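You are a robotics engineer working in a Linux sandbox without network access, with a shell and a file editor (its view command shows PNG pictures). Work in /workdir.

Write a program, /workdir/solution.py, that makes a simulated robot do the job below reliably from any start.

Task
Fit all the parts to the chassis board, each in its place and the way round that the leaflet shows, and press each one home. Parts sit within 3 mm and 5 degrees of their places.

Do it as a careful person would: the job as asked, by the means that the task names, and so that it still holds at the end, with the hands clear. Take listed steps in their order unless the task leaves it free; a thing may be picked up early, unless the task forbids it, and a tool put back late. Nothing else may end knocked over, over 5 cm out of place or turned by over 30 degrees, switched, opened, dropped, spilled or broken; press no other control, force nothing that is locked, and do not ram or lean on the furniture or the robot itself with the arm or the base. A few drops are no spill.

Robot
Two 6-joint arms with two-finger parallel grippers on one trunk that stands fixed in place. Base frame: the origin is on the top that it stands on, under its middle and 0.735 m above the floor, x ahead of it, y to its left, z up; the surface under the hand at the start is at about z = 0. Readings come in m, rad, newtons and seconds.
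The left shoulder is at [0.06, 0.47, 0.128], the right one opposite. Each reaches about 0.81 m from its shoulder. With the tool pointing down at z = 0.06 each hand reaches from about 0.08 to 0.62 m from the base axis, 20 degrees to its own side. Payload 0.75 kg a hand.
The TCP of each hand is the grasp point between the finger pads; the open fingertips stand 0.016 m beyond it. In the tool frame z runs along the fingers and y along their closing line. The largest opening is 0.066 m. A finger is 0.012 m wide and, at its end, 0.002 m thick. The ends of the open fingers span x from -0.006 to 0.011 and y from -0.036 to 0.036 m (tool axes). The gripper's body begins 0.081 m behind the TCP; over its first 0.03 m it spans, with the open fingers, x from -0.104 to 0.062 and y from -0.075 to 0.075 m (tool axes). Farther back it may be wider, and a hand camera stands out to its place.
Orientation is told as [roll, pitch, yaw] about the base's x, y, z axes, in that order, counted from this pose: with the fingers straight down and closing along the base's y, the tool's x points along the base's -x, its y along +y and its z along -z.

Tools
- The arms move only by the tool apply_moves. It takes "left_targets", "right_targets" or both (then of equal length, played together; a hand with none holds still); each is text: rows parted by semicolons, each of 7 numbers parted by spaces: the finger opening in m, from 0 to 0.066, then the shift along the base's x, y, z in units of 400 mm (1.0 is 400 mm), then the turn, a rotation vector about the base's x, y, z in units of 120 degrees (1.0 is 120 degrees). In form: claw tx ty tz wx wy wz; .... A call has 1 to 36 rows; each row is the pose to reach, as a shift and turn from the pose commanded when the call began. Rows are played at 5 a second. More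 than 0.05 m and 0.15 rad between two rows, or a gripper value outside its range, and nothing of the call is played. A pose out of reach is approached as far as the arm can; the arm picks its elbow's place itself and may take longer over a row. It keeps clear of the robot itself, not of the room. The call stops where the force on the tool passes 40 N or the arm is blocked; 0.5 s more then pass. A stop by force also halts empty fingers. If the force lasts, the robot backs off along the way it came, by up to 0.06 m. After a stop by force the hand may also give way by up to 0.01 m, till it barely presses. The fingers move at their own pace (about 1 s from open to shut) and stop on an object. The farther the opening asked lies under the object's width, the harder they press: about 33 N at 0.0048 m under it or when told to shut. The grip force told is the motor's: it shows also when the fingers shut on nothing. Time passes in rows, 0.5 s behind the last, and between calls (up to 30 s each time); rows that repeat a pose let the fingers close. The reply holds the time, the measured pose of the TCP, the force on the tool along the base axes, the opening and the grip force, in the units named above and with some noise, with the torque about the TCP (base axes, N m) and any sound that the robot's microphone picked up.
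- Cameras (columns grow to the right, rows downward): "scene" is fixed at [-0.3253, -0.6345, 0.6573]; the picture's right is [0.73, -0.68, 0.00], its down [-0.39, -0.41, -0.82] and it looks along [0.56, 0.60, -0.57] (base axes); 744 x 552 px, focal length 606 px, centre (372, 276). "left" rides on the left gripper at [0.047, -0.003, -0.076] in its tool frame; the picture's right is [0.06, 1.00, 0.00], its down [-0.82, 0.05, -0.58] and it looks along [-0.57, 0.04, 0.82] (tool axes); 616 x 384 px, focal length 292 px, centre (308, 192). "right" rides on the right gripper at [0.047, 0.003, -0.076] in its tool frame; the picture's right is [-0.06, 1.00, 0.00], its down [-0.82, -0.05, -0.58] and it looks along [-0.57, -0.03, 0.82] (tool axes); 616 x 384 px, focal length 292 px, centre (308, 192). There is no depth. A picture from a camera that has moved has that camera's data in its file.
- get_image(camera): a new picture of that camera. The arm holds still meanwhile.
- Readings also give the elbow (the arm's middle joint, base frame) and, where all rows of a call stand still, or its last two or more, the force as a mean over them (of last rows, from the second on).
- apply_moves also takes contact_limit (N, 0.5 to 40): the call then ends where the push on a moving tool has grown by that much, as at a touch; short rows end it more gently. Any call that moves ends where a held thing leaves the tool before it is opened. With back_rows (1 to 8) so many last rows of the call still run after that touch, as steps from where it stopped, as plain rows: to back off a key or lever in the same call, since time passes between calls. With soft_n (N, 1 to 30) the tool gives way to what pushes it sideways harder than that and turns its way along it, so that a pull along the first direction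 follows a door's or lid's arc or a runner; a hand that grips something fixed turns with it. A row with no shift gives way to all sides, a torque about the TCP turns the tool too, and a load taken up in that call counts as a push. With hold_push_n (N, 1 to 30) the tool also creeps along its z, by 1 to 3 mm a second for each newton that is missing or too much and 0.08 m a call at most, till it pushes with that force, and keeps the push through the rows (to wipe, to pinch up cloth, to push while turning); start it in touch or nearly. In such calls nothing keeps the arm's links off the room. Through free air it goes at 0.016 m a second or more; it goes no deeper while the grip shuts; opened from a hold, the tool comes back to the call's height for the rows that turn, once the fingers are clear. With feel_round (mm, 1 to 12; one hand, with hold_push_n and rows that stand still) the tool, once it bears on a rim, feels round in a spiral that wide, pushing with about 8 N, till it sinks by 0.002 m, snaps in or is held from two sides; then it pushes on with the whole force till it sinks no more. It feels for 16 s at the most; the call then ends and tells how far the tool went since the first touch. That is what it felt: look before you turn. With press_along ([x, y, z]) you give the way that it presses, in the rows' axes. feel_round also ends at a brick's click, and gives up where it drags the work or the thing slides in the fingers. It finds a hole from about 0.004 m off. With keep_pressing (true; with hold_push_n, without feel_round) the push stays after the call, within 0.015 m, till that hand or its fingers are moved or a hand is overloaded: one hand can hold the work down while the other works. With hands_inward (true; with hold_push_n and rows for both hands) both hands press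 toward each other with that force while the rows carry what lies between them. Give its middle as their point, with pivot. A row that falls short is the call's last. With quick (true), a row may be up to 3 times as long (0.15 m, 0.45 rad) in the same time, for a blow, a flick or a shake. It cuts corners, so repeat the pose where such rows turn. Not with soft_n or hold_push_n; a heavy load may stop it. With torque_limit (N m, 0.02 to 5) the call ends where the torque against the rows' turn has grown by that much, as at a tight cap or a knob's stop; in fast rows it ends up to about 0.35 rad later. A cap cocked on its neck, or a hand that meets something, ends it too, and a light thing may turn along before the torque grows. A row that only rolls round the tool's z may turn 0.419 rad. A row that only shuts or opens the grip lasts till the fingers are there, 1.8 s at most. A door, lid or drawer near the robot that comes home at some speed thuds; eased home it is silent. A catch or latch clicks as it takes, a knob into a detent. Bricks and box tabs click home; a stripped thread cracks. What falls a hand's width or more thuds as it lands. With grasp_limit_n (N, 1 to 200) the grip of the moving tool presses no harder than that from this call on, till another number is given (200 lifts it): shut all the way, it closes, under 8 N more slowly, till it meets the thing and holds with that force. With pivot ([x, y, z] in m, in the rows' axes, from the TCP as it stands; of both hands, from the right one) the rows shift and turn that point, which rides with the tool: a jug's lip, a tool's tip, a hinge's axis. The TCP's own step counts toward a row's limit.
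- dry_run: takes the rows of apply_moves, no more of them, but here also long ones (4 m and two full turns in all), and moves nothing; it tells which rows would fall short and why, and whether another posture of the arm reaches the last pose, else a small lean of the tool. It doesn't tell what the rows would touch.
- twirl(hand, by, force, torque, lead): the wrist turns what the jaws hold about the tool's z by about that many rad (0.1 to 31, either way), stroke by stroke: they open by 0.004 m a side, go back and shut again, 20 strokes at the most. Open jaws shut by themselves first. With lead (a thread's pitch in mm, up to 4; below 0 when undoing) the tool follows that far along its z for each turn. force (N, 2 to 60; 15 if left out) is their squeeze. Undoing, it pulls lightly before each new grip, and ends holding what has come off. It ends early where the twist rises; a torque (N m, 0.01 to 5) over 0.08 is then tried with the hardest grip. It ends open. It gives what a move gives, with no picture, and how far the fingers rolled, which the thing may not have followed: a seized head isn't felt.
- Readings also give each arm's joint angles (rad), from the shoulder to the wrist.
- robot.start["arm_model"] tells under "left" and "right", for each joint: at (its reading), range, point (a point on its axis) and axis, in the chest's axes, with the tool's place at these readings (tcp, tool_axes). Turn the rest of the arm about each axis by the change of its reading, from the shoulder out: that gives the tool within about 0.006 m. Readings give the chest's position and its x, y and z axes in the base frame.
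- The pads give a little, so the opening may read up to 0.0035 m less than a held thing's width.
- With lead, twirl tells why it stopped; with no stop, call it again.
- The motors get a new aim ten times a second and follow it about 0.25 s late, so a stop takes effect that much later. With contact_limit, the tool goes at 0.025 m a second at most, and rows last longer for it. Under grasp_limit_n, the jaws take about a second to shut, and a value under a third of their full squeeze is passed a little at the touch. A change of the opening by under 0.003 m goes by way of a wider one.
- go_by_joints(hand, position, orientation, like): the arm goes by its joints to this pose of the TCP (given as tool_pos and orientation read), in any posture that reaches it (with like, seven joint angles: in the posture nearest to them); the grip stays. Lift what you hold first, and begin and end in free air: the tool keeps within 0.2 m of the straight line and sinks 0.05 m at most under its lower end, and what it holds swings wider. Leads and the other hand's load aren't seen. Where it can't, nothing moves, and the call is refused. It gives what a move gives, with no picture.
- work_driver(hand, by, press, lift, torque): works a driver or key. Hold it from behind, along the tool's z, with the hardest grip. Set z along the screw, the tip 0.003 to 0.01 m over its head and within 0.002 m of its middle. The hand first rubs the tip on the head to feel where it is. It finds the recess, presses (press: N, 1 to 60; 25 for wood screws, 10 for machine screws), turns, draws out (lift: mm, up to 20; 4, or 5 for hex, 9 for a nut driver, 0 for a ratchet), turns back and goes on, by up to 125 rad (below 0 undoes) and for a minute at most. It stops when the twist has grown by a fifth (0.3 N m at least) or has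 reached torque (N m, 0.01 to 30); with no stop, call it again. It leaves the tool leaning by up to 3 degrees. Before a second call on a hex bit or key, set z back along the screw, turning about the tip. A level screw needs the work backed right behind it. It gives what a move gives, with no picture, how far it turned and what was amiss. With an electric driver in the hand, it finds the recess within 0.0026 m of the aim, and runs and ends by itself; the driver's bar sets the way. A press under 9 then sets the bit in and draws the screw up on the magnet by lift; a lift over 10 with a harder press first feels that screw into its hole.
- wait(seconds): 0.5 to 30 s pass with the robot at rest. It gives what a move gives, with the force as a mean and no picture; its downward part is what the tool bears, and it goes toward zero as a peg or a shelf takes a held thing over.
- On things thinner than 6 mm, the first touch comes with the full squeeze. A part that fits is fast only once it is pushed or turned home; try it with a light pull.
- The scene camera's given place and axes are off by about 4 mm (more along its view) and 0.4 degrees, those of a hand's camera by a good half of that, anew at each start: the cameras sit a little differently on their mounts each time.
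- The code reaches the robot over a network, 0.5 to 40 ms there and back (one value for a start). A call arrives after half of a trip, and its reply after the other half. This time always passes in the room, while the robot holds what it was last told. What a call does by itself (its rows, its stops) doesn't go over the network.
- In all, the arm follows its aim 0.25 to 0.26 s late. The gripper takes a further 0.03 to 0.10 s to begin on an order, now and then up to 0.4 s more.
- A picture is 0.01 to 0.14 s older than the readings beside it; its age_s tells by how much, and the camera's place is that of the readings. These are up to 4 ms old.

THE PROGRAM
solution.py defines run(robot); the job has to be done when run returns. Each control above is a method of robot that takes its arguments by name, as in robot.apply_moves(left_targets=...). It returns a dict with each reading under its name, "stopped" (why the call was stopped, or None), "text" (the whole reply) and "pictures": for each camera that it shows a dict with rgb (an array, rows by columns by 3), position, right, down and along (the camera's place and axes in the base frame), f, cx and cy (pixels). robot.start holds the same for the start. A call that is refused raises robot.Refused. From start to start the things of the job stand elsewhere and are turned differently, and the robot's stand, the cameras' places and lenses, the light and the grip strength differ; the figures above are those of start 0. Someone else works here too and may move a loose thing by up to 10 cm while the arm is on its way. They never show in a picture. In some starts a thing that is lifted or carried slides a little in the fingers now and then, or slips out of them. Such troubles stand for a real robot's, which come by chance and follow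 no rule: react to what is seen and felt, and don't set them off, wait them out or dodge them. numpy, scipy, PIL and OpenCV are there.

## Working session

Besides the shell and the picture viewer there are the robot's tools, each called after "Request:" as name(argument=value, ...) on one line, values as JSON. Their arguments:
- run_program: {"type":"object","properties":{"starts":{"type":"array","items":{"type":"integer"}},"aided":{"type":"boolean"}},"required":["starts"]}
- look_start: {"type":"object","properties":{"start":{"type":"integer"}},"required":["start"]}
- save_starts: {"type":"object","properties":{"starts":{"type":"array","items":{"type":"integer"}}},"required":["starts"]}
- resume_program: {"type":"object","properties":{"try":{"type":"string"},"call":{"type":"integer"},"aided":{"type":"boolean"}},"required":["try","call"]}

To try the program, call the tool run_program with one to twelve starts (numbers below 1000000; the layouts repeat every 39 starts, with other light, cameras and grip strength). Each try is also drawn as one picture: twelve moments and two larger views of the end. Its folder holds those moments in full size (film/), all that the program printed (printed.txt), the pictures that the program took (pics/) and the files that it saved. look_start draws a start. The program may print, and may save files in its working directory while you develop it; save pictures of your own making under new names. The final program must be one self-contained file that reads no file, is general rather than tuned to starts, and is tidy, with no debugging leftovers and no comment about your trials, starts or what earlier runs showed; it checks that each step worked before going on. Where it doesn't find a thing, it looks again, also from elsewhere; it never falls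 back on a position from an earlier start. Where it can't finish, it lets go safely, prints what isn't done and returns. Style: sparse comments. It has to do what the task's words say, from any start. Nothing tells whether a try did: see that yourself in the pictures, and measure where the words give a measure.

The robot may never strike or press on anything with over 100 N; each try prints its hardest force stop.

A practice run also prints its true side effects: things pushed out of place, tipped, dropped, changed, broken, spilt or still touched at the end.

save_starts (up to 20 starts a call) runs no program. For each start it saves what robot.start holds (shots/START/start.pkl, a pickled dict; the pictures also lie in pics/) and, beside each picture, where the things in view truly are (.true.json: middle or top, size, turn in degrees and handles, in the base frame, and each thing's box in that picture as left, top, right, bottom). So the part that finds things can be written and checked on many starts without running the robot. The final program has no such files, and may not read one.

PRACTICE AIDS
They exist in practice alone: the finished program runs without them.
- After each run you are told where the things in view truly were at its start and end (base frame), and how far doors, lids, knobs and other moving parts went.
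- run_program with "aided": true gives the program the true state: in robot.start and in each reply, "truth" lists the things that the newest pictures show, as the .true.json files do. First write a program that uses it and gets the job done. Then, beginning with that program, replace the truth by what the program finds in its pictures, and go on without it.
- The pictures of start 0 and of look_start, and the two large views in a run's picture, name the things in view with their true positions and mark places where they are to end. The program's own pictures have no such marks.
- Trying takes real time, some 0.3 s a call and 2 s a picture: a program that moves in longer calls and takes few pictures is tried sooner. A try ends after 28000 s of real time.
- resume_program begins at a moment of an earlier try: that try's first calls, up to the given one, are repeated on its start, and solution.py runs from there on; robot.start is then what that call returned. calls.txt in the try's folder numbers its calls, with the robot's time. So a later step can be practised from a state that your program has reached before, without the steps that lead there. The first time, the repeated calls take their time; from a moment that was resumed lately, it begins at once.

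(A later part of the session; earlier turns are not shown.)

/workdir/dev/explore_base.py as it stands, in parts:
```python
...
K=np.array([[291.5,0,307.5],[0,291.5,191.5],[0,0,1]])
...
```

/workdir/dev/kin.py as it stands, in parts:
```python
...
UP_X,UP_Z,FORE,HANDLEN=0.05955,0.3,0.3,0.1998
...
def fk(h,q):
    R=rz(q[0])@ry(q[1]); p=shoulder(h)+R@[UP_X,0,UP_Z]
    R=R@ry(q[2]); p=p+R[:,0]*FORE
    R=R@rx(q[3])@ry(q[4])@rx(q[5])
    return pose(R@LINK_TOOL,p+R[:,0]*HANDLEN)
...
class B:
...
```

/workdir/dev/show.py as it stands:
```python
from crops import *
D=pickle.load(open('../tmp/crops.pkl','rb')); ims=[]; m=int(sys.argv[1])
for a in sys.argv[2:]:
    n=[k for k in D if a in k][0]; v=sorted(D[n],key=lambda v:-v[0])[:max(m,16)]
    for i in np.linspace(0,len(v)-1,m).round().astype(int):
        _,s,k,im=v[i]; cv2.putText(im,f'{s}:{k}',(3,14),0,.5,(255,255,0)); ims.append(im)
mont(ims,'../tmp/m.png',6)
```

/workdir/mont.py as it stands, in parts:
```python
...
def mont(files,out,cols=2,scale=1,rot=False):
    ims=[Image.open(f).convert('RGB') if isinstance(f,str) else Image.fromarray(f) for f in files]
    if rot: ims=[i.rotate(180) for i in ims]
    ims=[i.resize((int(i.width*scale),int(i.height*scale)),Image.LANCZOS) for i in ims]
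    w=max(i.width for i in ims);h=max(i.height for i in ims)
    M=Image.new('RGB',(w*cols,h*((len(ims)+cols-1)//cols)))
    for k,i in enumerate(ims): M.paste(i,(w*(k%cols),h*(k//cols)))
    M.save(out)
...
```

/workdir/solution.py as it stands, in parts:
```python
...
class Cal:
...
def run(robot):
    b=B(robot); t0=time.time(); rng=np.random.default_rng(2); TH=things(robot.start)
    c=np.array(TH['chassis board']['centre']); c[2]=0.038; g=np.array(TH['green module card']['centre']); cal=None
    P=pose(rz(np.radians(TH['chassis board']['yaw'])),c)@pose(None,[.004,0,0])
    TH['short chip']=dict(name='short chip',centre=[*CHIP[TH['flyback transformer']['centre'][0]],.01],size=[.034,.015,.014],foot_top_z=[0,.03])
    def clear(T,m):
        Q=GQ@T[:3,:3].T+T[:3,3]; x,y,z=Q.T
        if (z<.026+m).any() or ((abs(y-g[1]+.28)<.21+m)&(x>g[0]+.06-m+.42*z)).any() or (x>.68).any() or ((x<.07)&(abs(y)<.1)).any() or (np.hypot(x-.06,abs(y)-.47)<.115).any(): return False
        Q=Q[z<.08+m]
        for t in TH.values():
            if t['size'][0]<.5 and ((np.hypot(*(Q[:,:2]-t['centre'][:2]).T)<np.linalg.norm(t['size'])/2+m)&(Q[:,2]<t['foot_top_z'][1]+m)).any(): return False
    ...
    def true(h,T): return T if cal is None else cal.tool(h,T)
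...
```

View /workdir/tmp/m1.png

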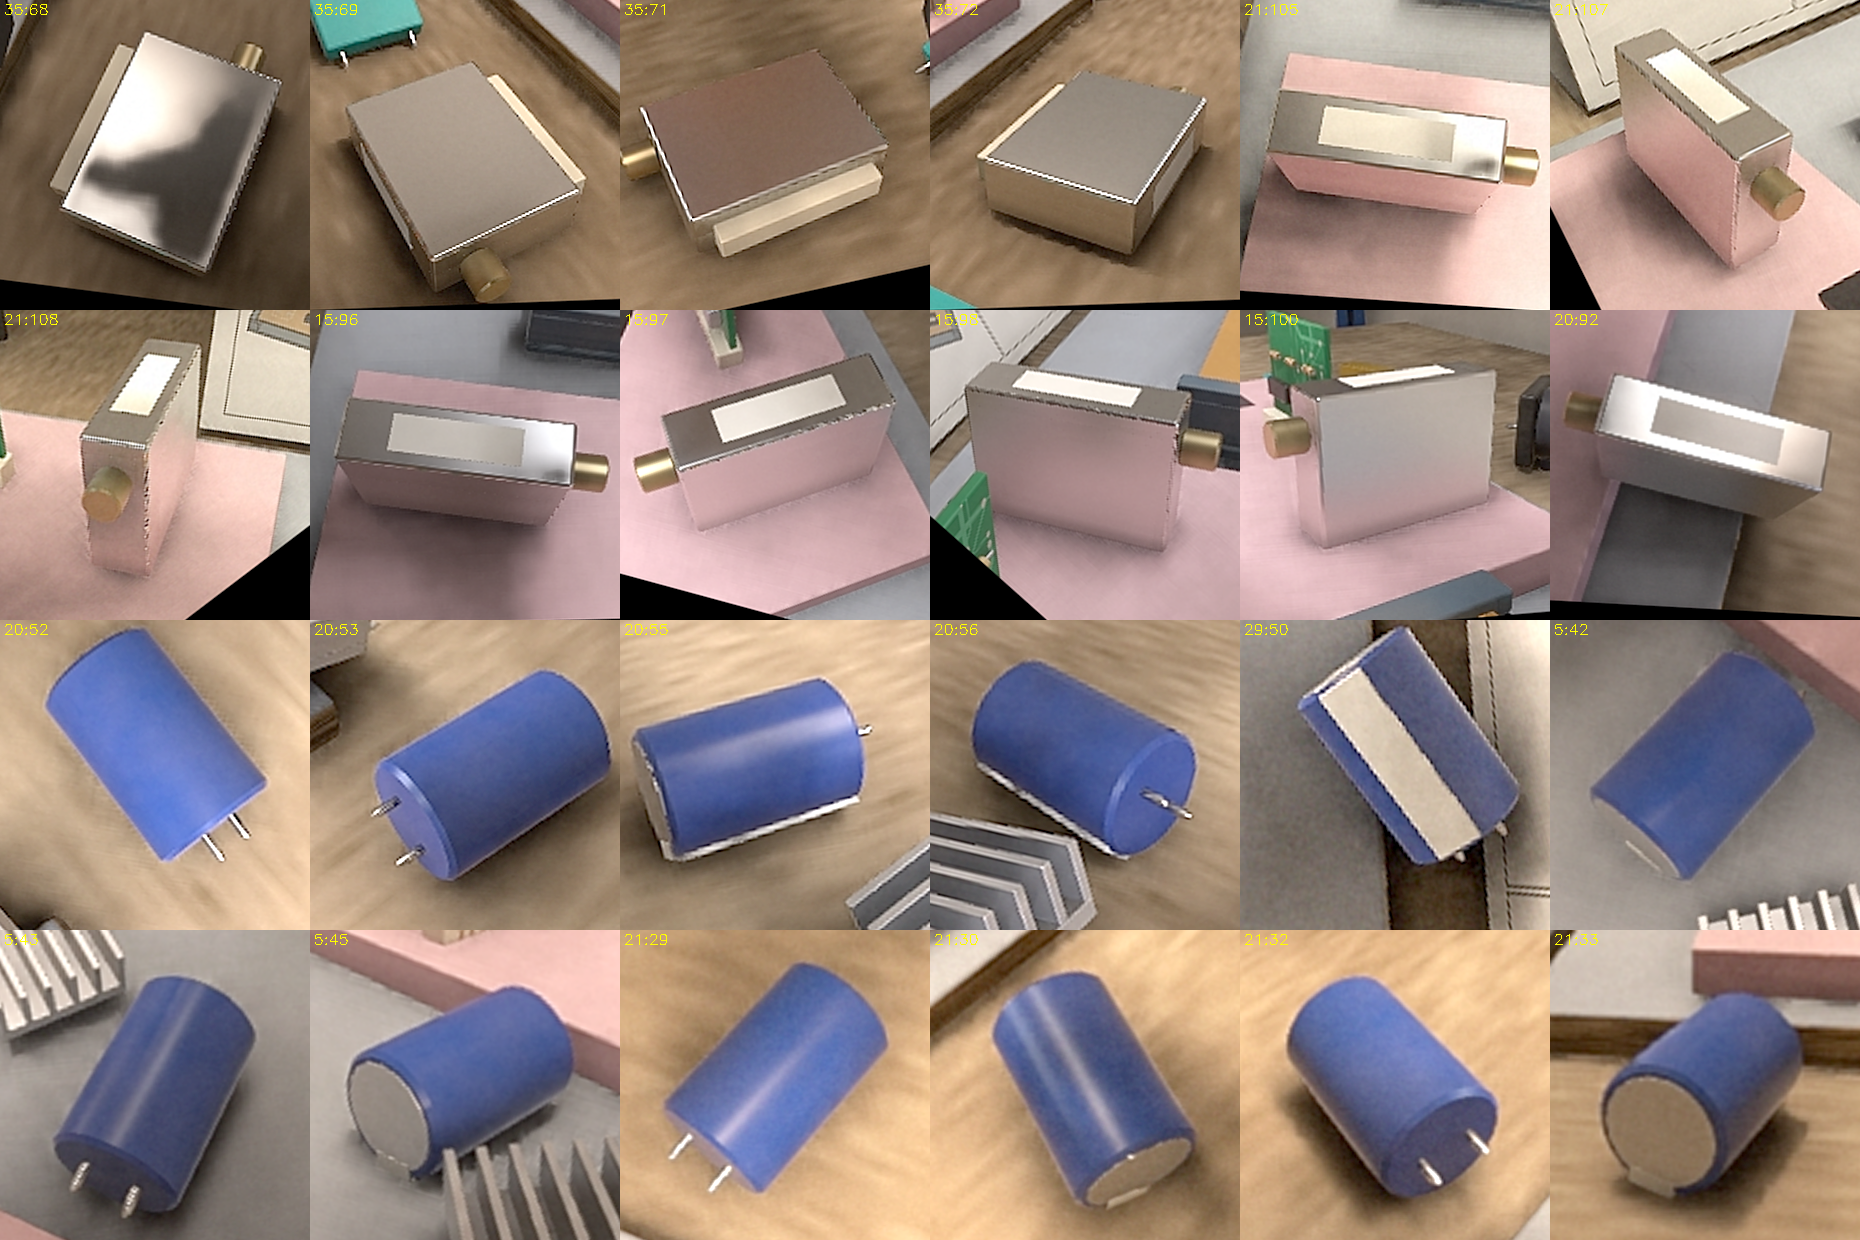

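View /workdir/tmp/m2.png

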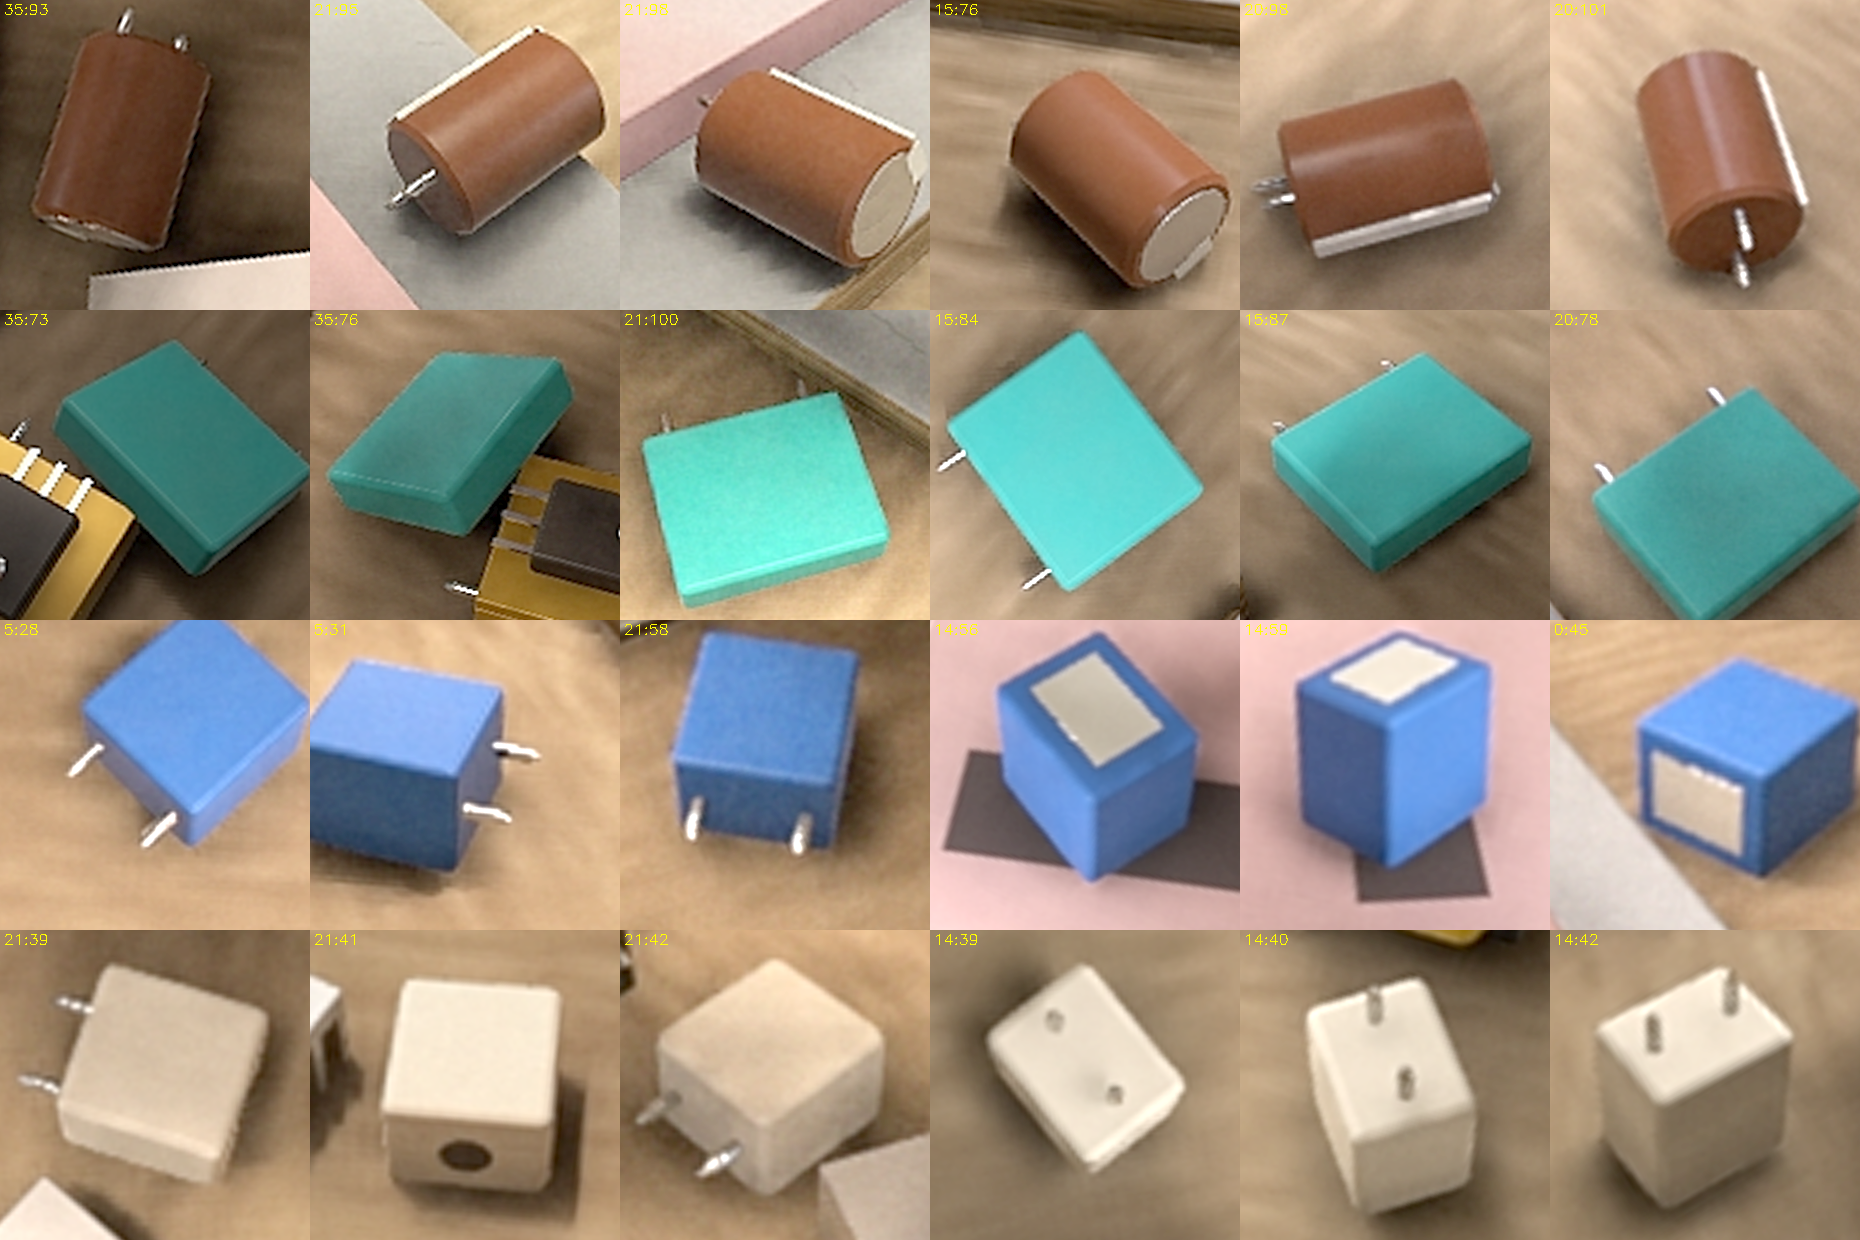

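View /workdir/tmp/m3.png

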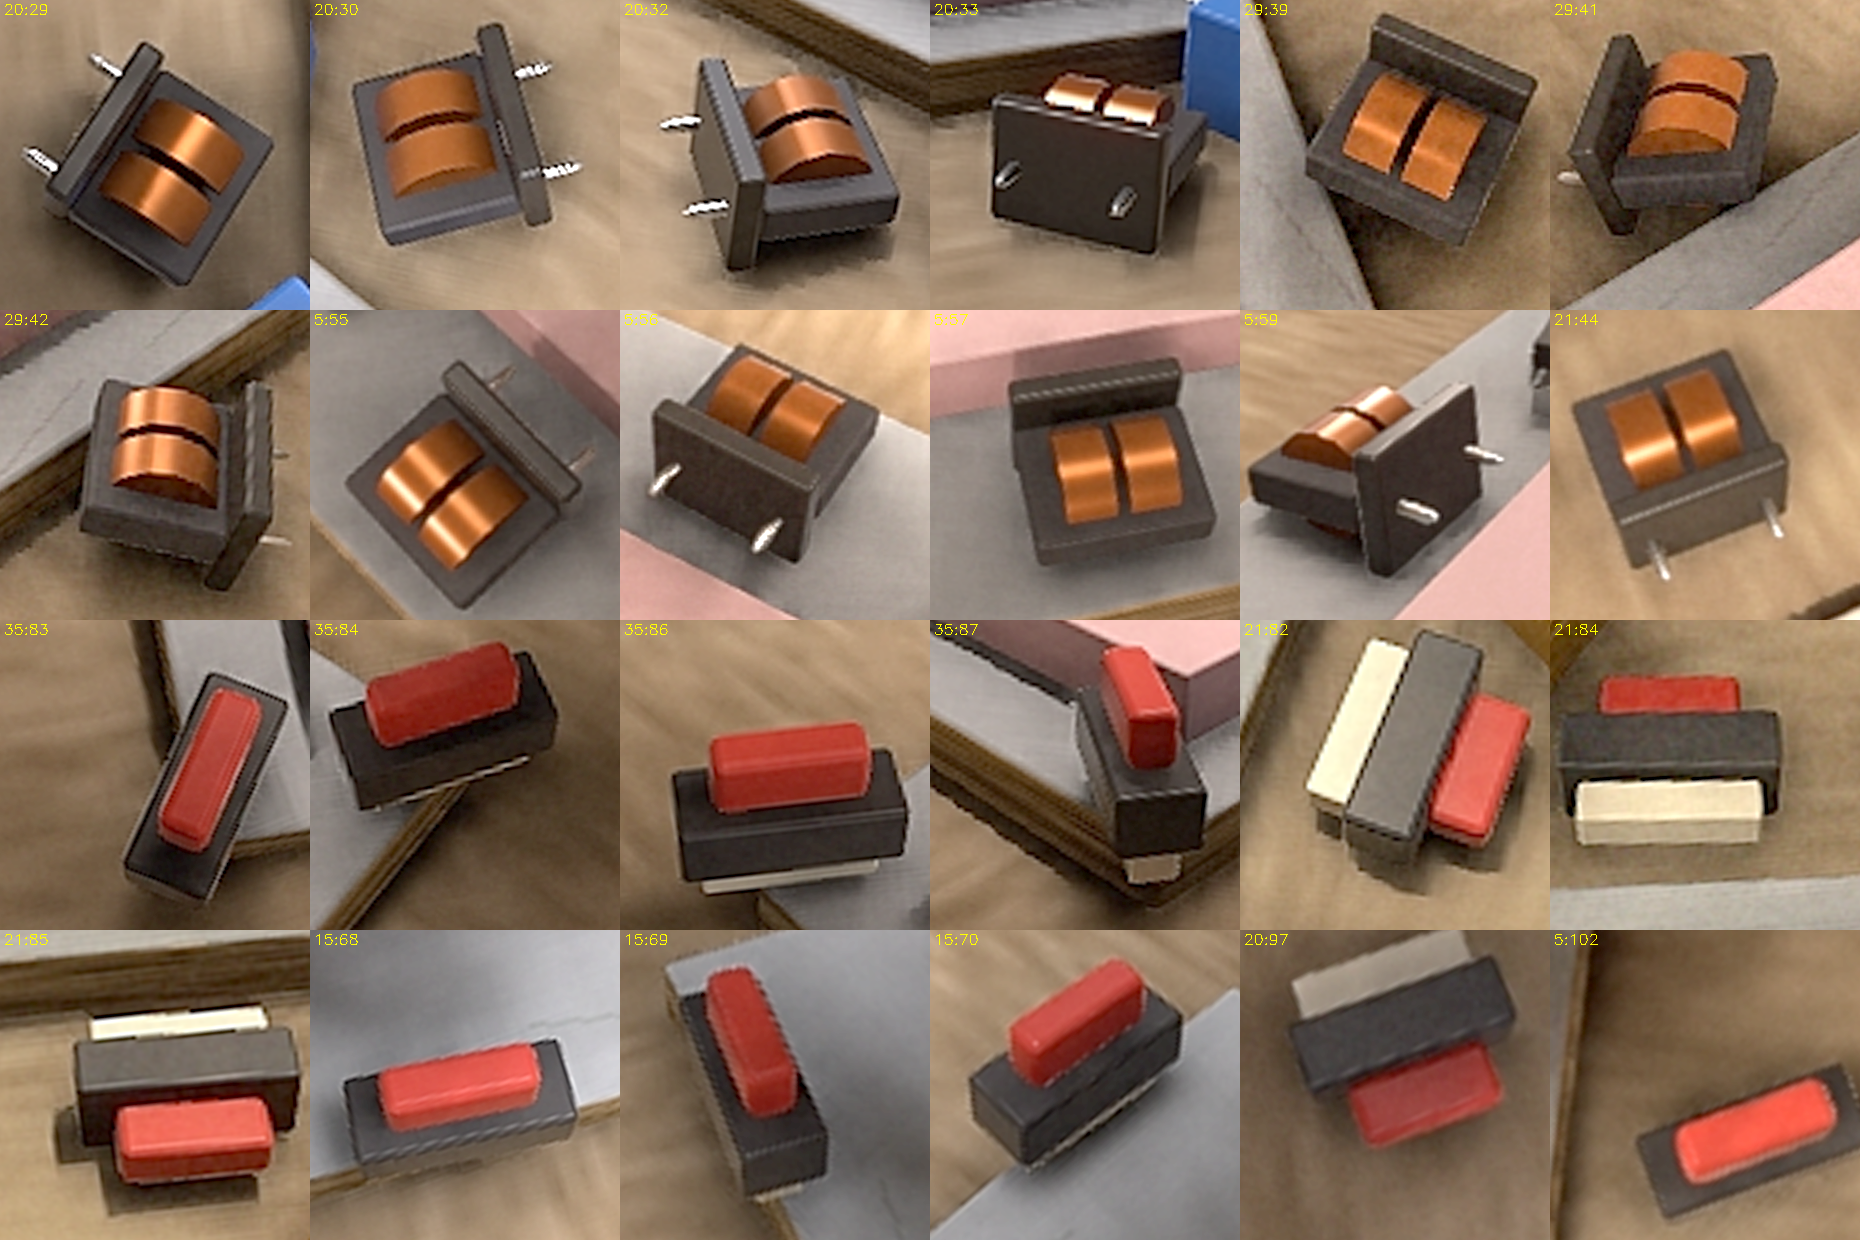

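```bash
cd /workdir/dev; python3 show.py 12 "long chip"; python3 - <<'E'
from crops import *
D=pickle.load(open('../tmp/crops.pkl','rb')); ims=[]
for n,m in (('long chip',12),('green module card',3),('red module card',3),('blue module card',3),('yellow module card',3)):
    v=sorted(D[n],key=lambda v:-v[0])[:max(m+4,6)]
    for i in np.linspace(0,len(v)-1,m).round().astype(int):
        _,s,k,im=v[i]; cv2.putText(im,f'{s}:{k}',(3,14),0,.5,(255,255,0)); ims.append(im)
mont(ims,'../tmp/m1.png',6)
E
python3 show.py 9 flyback "yellow tr"
```

```text
(no output)
```

View /workdir/tmp/m1.png

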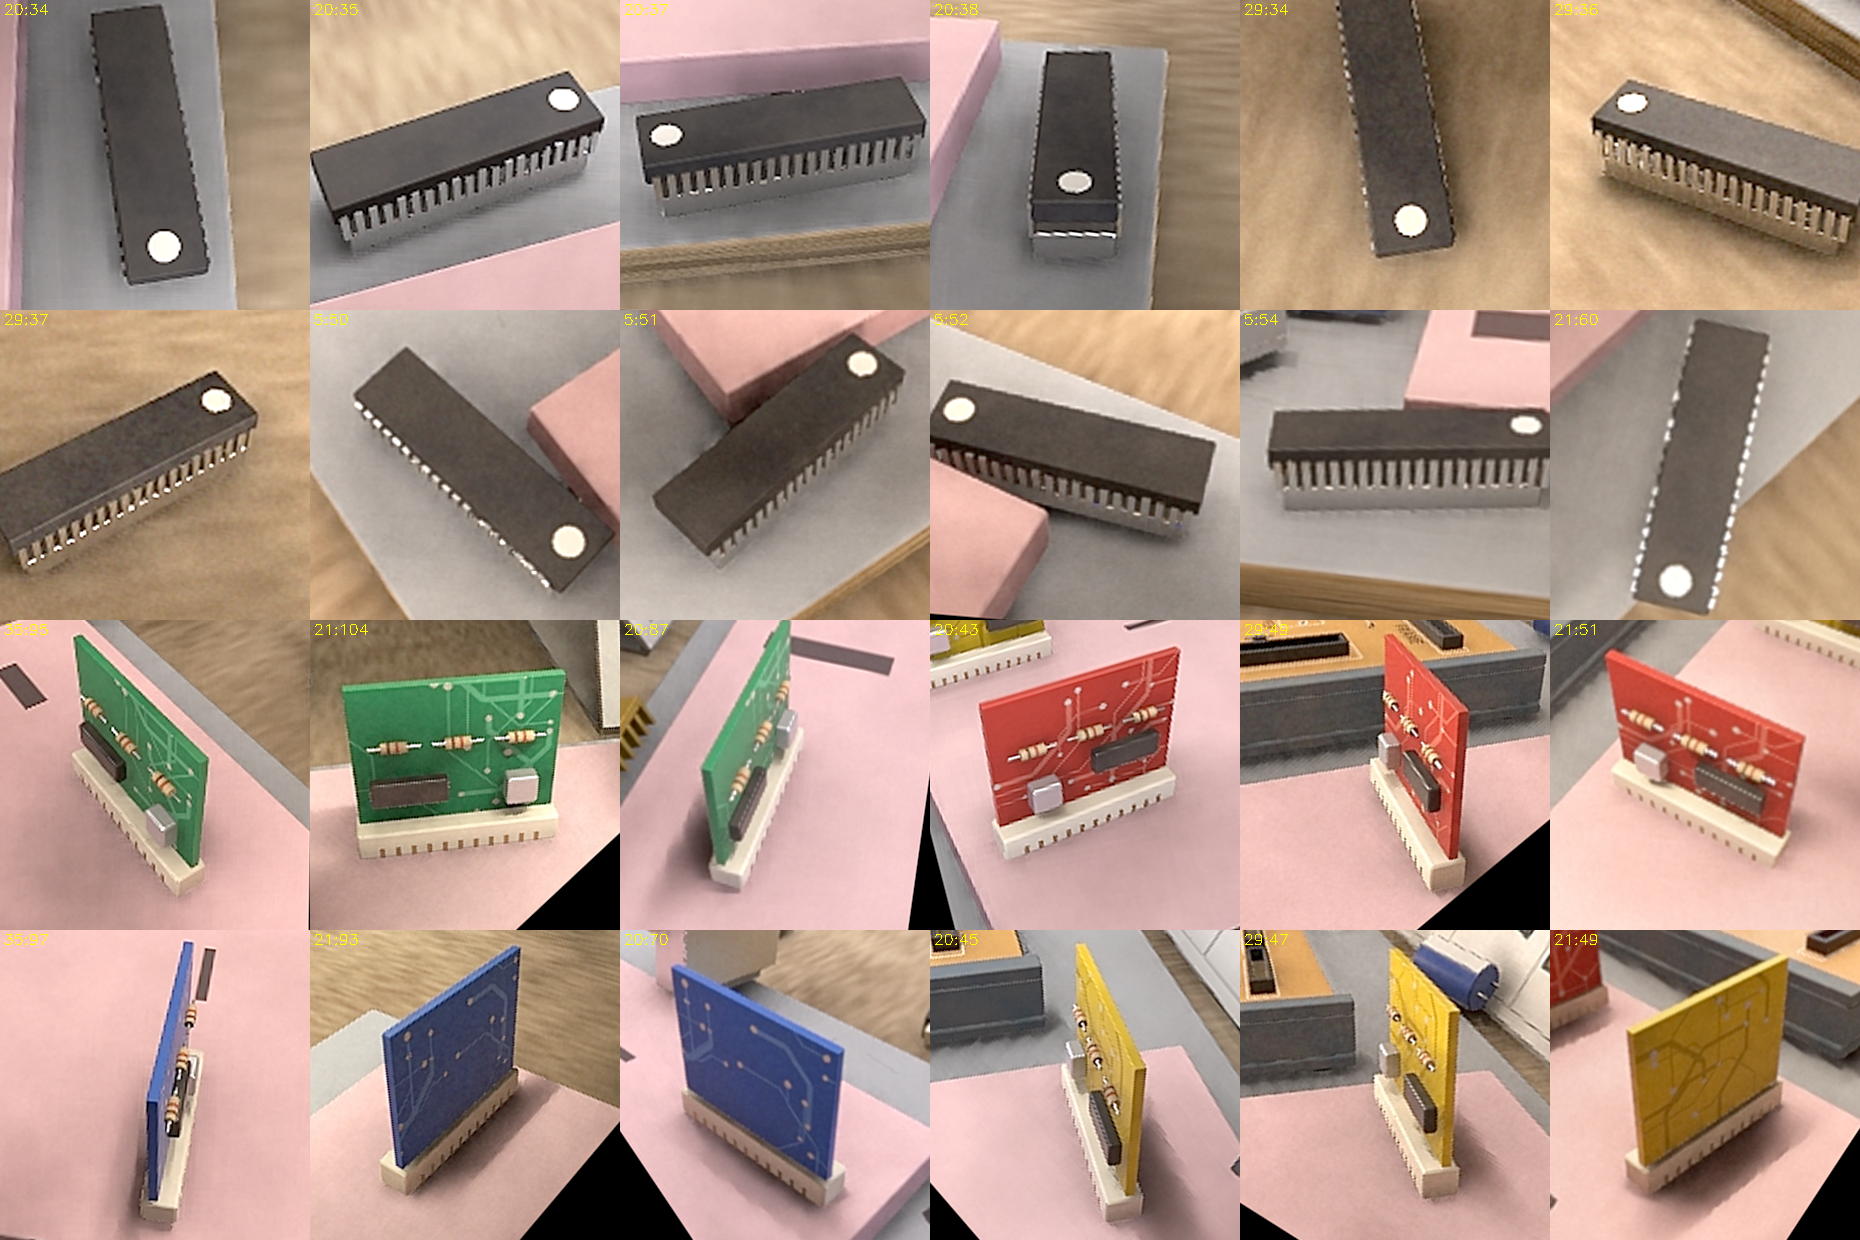

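View /workdir/tmp/m.png

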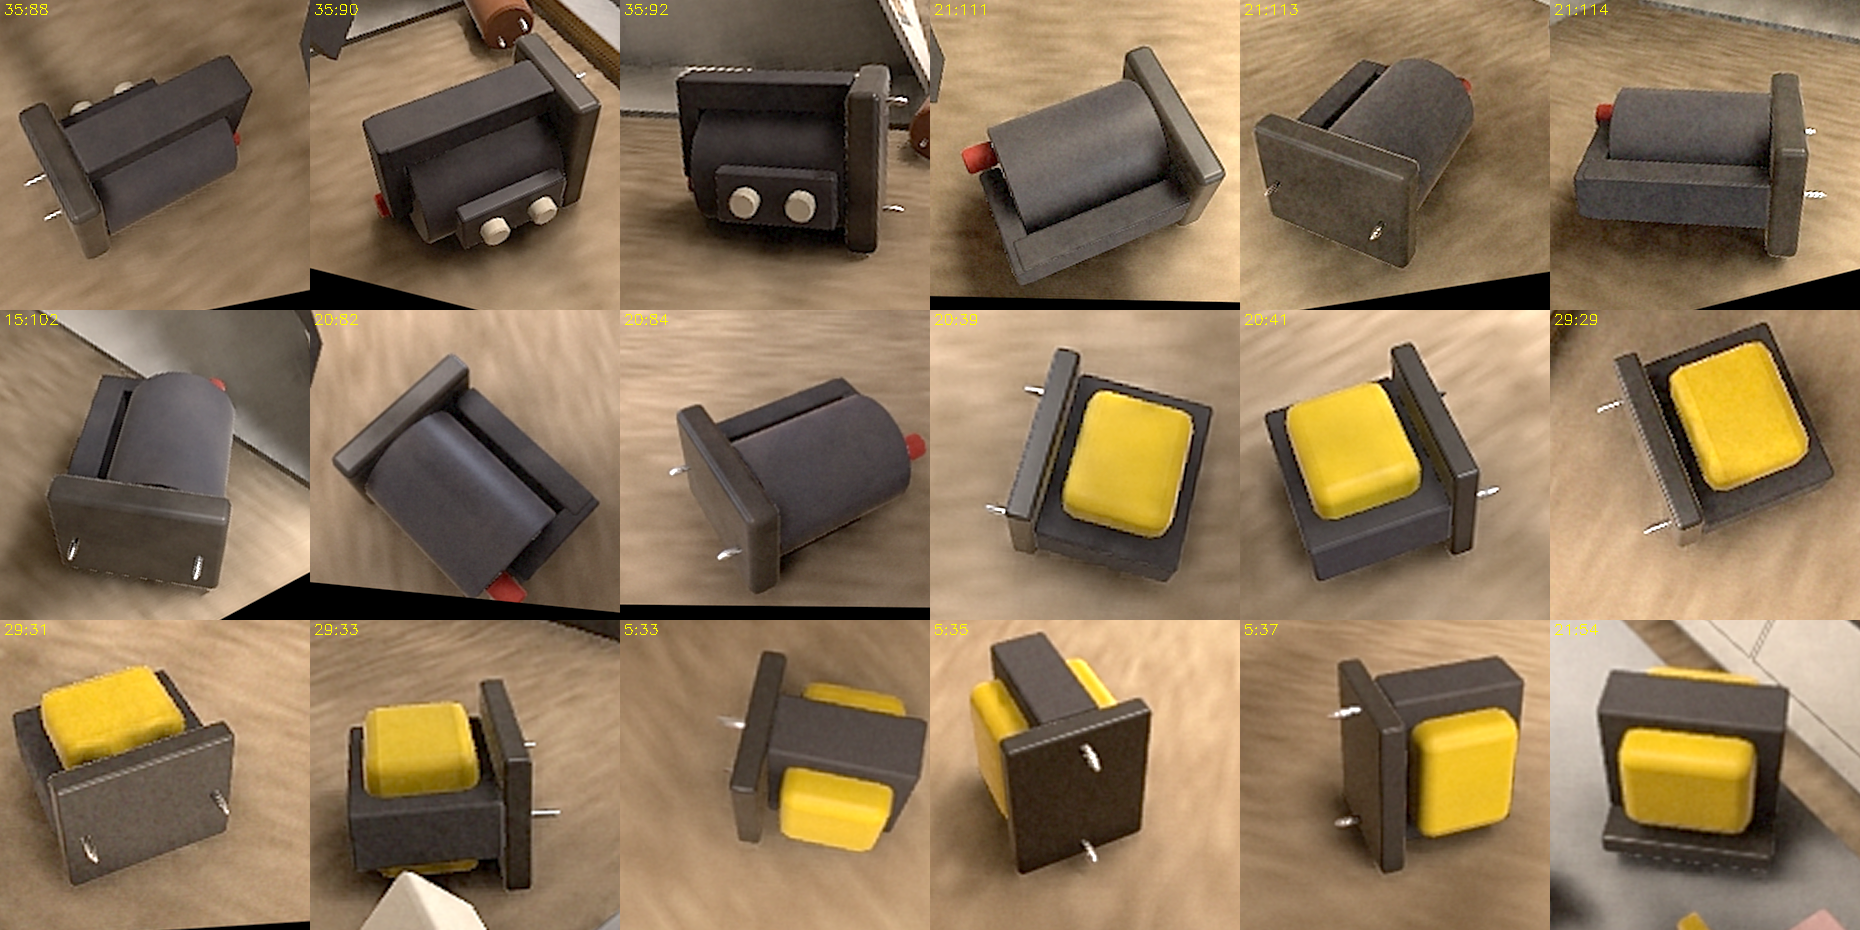

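```bash
mkdir -p /workdir/src; cd /workdir
cat > src/10_geometry.py <<'E'
"""Fits the eighteen parts of a television chassis with two arms and their hand cameras.

The arms calibrate themselves on the printed board. Parts are found by fitting solid models to
several pictures, passed between the hands until one can set them in, pressed home and checked.
"""
import itertools
from functools import cached_property, lru_cache

import cv2
import numpy as np
from scipy import ndimage
from scipy.spatial import ConvexHull, cKDTree
from scipy.spatial.transform import Rotation

MM = 0.001
EYE = np.eye(3)
UP = EYE[2]


# ---------------------------------------------------------------- poses and kinematics

def pose(R=EYE, p=(0, 0, 0)):
    R, p = np.asarray(R), np.asarray(p)
    T = np.zeros(np.broadcast_shapes(R.shape[:-2], p.shape[:-1]) + (4, 4))
    T[..., :3, :3], T[..., :3, 3], T[..., 3, 3] = R, p, 1
    return T


def shift(p):
    return pose(EYE, p)


def inv(T):
    R = np.swapaxes(T[..., :3, :3], -1, -2)
    return pose(R, -(R @ T[..., :3, 3:])[..., 0])


def apply(T, points):
    return points @ np.swapaxes(T[..., :3, :3], -1, -2) + T[..., None, :3, 3]


def at(T, point):
    return T[..., :3, :3] @ point + T[..., :3, 3]


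def norm(v):
    return np.sqrt(dot(v, v))


def dot(a, b):
    return np.einsum('...i,...i->...', a, b)


def unit(v):
    v = np.asarray(v, float)
    return v / (norm(v)[..., None] + 1e-12)


def turn(axis, angle):
    R = np.zeros(np.shape(angle) + (3, 3))
    i, j = (axis + 1) % 3, (axis + 2) % 3
    R[..., axis, axis] = 1
    R[..., i, i] = R[..., j, j] = np.cos(angle)
    R[..., j, i] = np.sin(angle)
    R[..., i, j] = -R[..., j, i]
    return R


def rotation(vector):
    return Rotation.from_rotvec(vector).as_matrix()


def exp6(v):
    return pose(rotation(v[..., 3:]), v[..., :3])


def log6(T):
    return np.concatenate([T[..., :3, 3], Rotation.from_matrix(T[..., :3, :3]).as_rotvec()], -1)


def angle_between(A, B):
    trace = (A[..., :3, :3] * B[..., :3, :3]).sum((-1, -2))
    return np.arccos(np.clip((trace - 1) / 2, -1, 1))


def about(point, T):
    return shift(point) @ T @ shift(-np.asarray(point))


def sphere_points(n):
    k = np.arange(n) + 0.5
    z, a = 1 - 2 * k / n, np.pi * (1 + 5 ** 0.5) * k
    return np.c_[np.sqrt(1 - z * z) * np.cos(a), np.sqrt(1 - z * z) * np.sin(a), z]


def facing(direction, roll):
    x, y, z = np.moveaxis(direction, -1, 0)
    return turn(2, np.arctan2(y, x)) @ turn(1, np.arccos(np.clip(z, -1, 1))) @ turn(2, roll)


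DOWN = np.diag([-1.0, 1, -1])
LINK_TO_TOOL = turn(1, np.pi / 2)
UPPER_ARM, FOREARM, HAND_LENGTH = np.array([0.05955, 0, 0.3]), 0.3, 0.1998
JOINT_LOW = np.array([-3.0, -1.75, -1.09, -2.95, 0.3, -2.98])
JOINT_HIGH = np.array([3.0, 1.19, 1.47, 2.95, 2.13, 2.98])
LINK_MASSES = (0.79, 0.32, 0.41, 0.115, 0.70)


def chain(q):
    """Joint axes, points on them and the tool's pose, all seen from the shoulder."""
    waist = turn(2, q[..., 0])
    upper = waist @ turn(1, q[..., 1])
    fore = upper @ turn(1, q[..., 2]) @ turn(0, q[..., 3])
    hand = fore @ turn(1, q[..., 4]) @ turn(0, q[..., 5])
    elbow = upper @ UPPER_ARM
    wrist = elbow + FOREARM * fore[..., 0]
    axes = [waist[..., 2], waist[..., 1], waist[..., 1], fore[..., 0], fore[..., 1], hand[..., 0]]
    points = [0 * elbow, 0 * elbow, elbow, elbow, wrist, wrist]
    tool = pose(hand @ LINK_TO_TOOL, wrist + HAND_LENGTH * hand[..., 0])
    return np.stack(axes, -2), np.stack(points, -2), tool


def solve_joints(T):
    wrist = T[..., :3, 3] - HAND_LENGTH * T[..., :3, 2]
    d, upper = norm(wrist), norm(UPPER_ARM)
    waist, rise = np.arctan2(wrist[..., 1], wrist[..., 0]), np.arcsin(wrist[..., 2] / d)
    above = np.arccos(np.clip((upper ** 2 + d * d - FOREARM ** 2) / (2 * upper * d), -1, 1))
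    below = np.arccos(np.clip((FOREARM ** 2 + d * d - upper ** 2) / (2 * FOREARM * d), -1, 1))
    shoulder = np.arctan2(UPPER_ARM[2], UPPER_ARM[0]) - rise - above
    M = np.swapaxes(turn(2, waist) @ turn(1, below - rise), -1, -2) @ T[..., :3, :3] @ LINK_TO_TOOL.T
    return np.stack([waist, shoulder, below - rise - shoulder, np.arctan2(M[..., 1, 0], -M[..., 2, 0]),
                     np.arccos(np.clip(M[..., 0, 0], -1, 1)), np.arctan2(M[..., 0, 1], M[..., 0, 2])], -1)


def joint_room(q):
    return np.minimum(q - JOINT_LOW, JOINT_HIGH - q).min(-1)


def gravity_torque(q):
    axes, points, tool = chain(q)
    elbow, wrist = points[2], points[4]
    centres = [0.68 * elbow, elbow + 0.35 * (wrist - elbow), elbow + 0.84 * (wrist - elbow),
               wrist + 0.047 * tool[:3, 2], wrist + 0.115 * tool[:3, 2] - 0.024 * tool[:3, 0]]
    torque = np.zeros(6)
    for link, (mass, centre) in enumerate(zip(LINK_MASSES, centres), 2):
        torque[:link] += dot(axes, np.cross(centre - points, -9.81 * mass * UP))[:link]
    return torque
E
cd dev; python3 - <<'E'
from kin import *
import glob, json
# wrist distance vs elbow angle
for q2 in (-1.37,-1.2,-1.15,-1.09,-1.0): 
    T=fk('left',[0,0,q2,0,1,0]); print(q2,np.linalg.norm(T[:3,3]-HANDLEN*T[:3,2]-shoulder('left')))
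for s in range(39):
    TH={}
    for f in glob.glob(f'../shots/{s}/pics/*.true.json'):
        t=json.load(open(f)); t=t['things'] if isinstance(t,dict) else t
        TH.update({a['name']:a for a in t})
    o=[(n[:12],t['centre'],t.get('yaw'),t['size']) for n,t in TH.items() if max(t['size'])>.3]
    g=TH.get('green module card',{}).get('centre')
    print(s,g,o,[(n[:8],t['centre']) for n,t in TH.items() if max(t['size'])<.1 and g and t['centre'][0]>g[0]+.05 and abs(t['centre'][1]-g[1]+.28)<.27])
E
```

```text
-1.37 0.6058514604117035
-1.2 0.6035397920117216
-1.15 0.6020290424968588
-1.09 0.599719642215729
-1.0 0.5952444717543288
0 [0.412, 0.258, 0.043] [] []
1 [0.462, 0.31, 0.043] [] []
2 [0.412, 0.31, 0.043] [] [('large bl', [0.505, -0.236, 0.012]), ('mains ch', [0.479, -0.042, 0.014])]
3 [0.412, 0.21, 0.043] [] [('tuner ca', [0.514, 0.187, 0.008])]
4 [0.462, 0.31, 0.043] [] []
5 [0.462, 0.36, 0.043] [] [('fuse car', [0.544, 0.313, 0.011])]
6 [0.462, 0.21, 0.043] [] [('gold hea', [0.522, 0.166, 0.019])]
7 [0.462, 0.26, 0.043] [] [('large bl', [0.548, -0.265, 0.012])]
8 [0.462, 0.36, 0.043] [] []
9 [0.462, 0.31, 0.043] [] [('large bl', [0.525, -0.158, 0.03])]
10 [0.412, 0.31, 0.043] [] []
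11 [0.462, 0.31, 0.043] [] [('flyback ', [0.553, 0.288, 0.018]), ('mains ch', [0.524, -0.045, 0.015])]
12 [0.462, 0.31, 0.043] [] []
13 [0.412, 0.21, 0.043] [] [('tuner ca', [0.466, 0.08, 0.019]), ('long chi', [0.51, -0.321, 0.007])]
14 [0.412, 0.21, 0.043] [] [('yellow t', [0.511, -0.339, 0.017])]
15 [0.462, 0.31, 0.043] [] [('flyback ', [0.58, 0.278, 0.018])]
16 [0.462, 0.31, 0.043] [] []
17 [0.462, 0.21, 0.043] [] []
18 [0.462, 0.26, 0.043] [] [('blue rel', [0.556, -0.285, 0.008])]
19 [0.462, 0.31, 0.043] [] [('yellow t', [0.562, -0.21, 0.019]), ('tuner ca', [0.551, 0.298, 0.023])]
20 [0.462, 0.31, 0.043] [] []
21 [0.412, 0.16, 0.043] [] [('blue rel', [0.515, -0.362, 0.008])]
22 [0.412, 0.36, 0.043] [] [('mains ch', [0.481, 0.086, 0.014])]
23 [0.462, 0.36, 0.043] [] []
24 [0.462, 0.26, 0.043] [] []
25 [0.462, 0.26, 0.043] [] []
26 [0.462, 0.21, 0.043] [] [('large bl', [0.537, -0.294, 0.012]), ('fuse car', [0.536, 0.177, 0.011])]
27 [0.462, 0.31, 0.043] [] []
28 [0.462, 0.26, 0.043] [] []
29 [0.462, 0.31, 0.043] [] [('silver h', [0.575, -0.215, 0.009]), ('large bl', [0.528, -0.035, 0.021])]
30 [0.462, 0.31, 0.043] [] [('delay li', [0.57, 0.278, 0.005])]
31 [0.462, 0.31, 0.043] [] [('gold hea', [0.537, 0.298, 0.014]), ('mains ch', [0.558, -0.219, 0.012])]
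32 [0.462, 0.31, 0.043] [] []
33 [0.412, 0.26, 0.043] [] [('fuse car', [0.465, 0.23, 0.022])]
34 [0.462, 0.21, 0.043] [] []
35 [0.462, 0.26, 0.043] [] [('small br', [0.543, 0.21, 0.01])]
36 [0.412, 0.36, 0.043] [] [('fuse car', [0.467, 0.331, 0.022])]
37 [0.462, 0.31, 0.043] [] [('mains ch', [0.542, -0.2, 0.008])]
38 [0.462, 0.31, 0.043] [] []
```

```bash
cd /workdir/dev; python3 - <<'E'
from crops import *
ims=[]
for s,ks in ((29,None),(35,None),(5,None)):
    P,F=pickle.load(open(f'../tmp/008_start{s}.pkl','rb'))
    g=np.array(F[-1]['all']['green module card']['centre'])
    for y in (.21,-.21):
        p=np.array([g[0]+.1,g[1]-.28+y,.02]); best=[]
        for k,f in enumerate(F):
            c=(p-f['W'][:3,3])@f['W'][:3,:3]; u=K@c/c[2]
            if c[2]>0 and 80<u[0]<540 and 50<u[1]<200: best.append((abs((p-f['W'][:3,3])[1]+y)/np.linalg.norm(c) if 0 else -(f['W'][1,3]-p[1])*np.sign(y),k))
        ims.append(F[sorted(best)[0][1]]['img'])
mont(ims,'../tmp/m.png',3)
E
```

```text
(no output)
```

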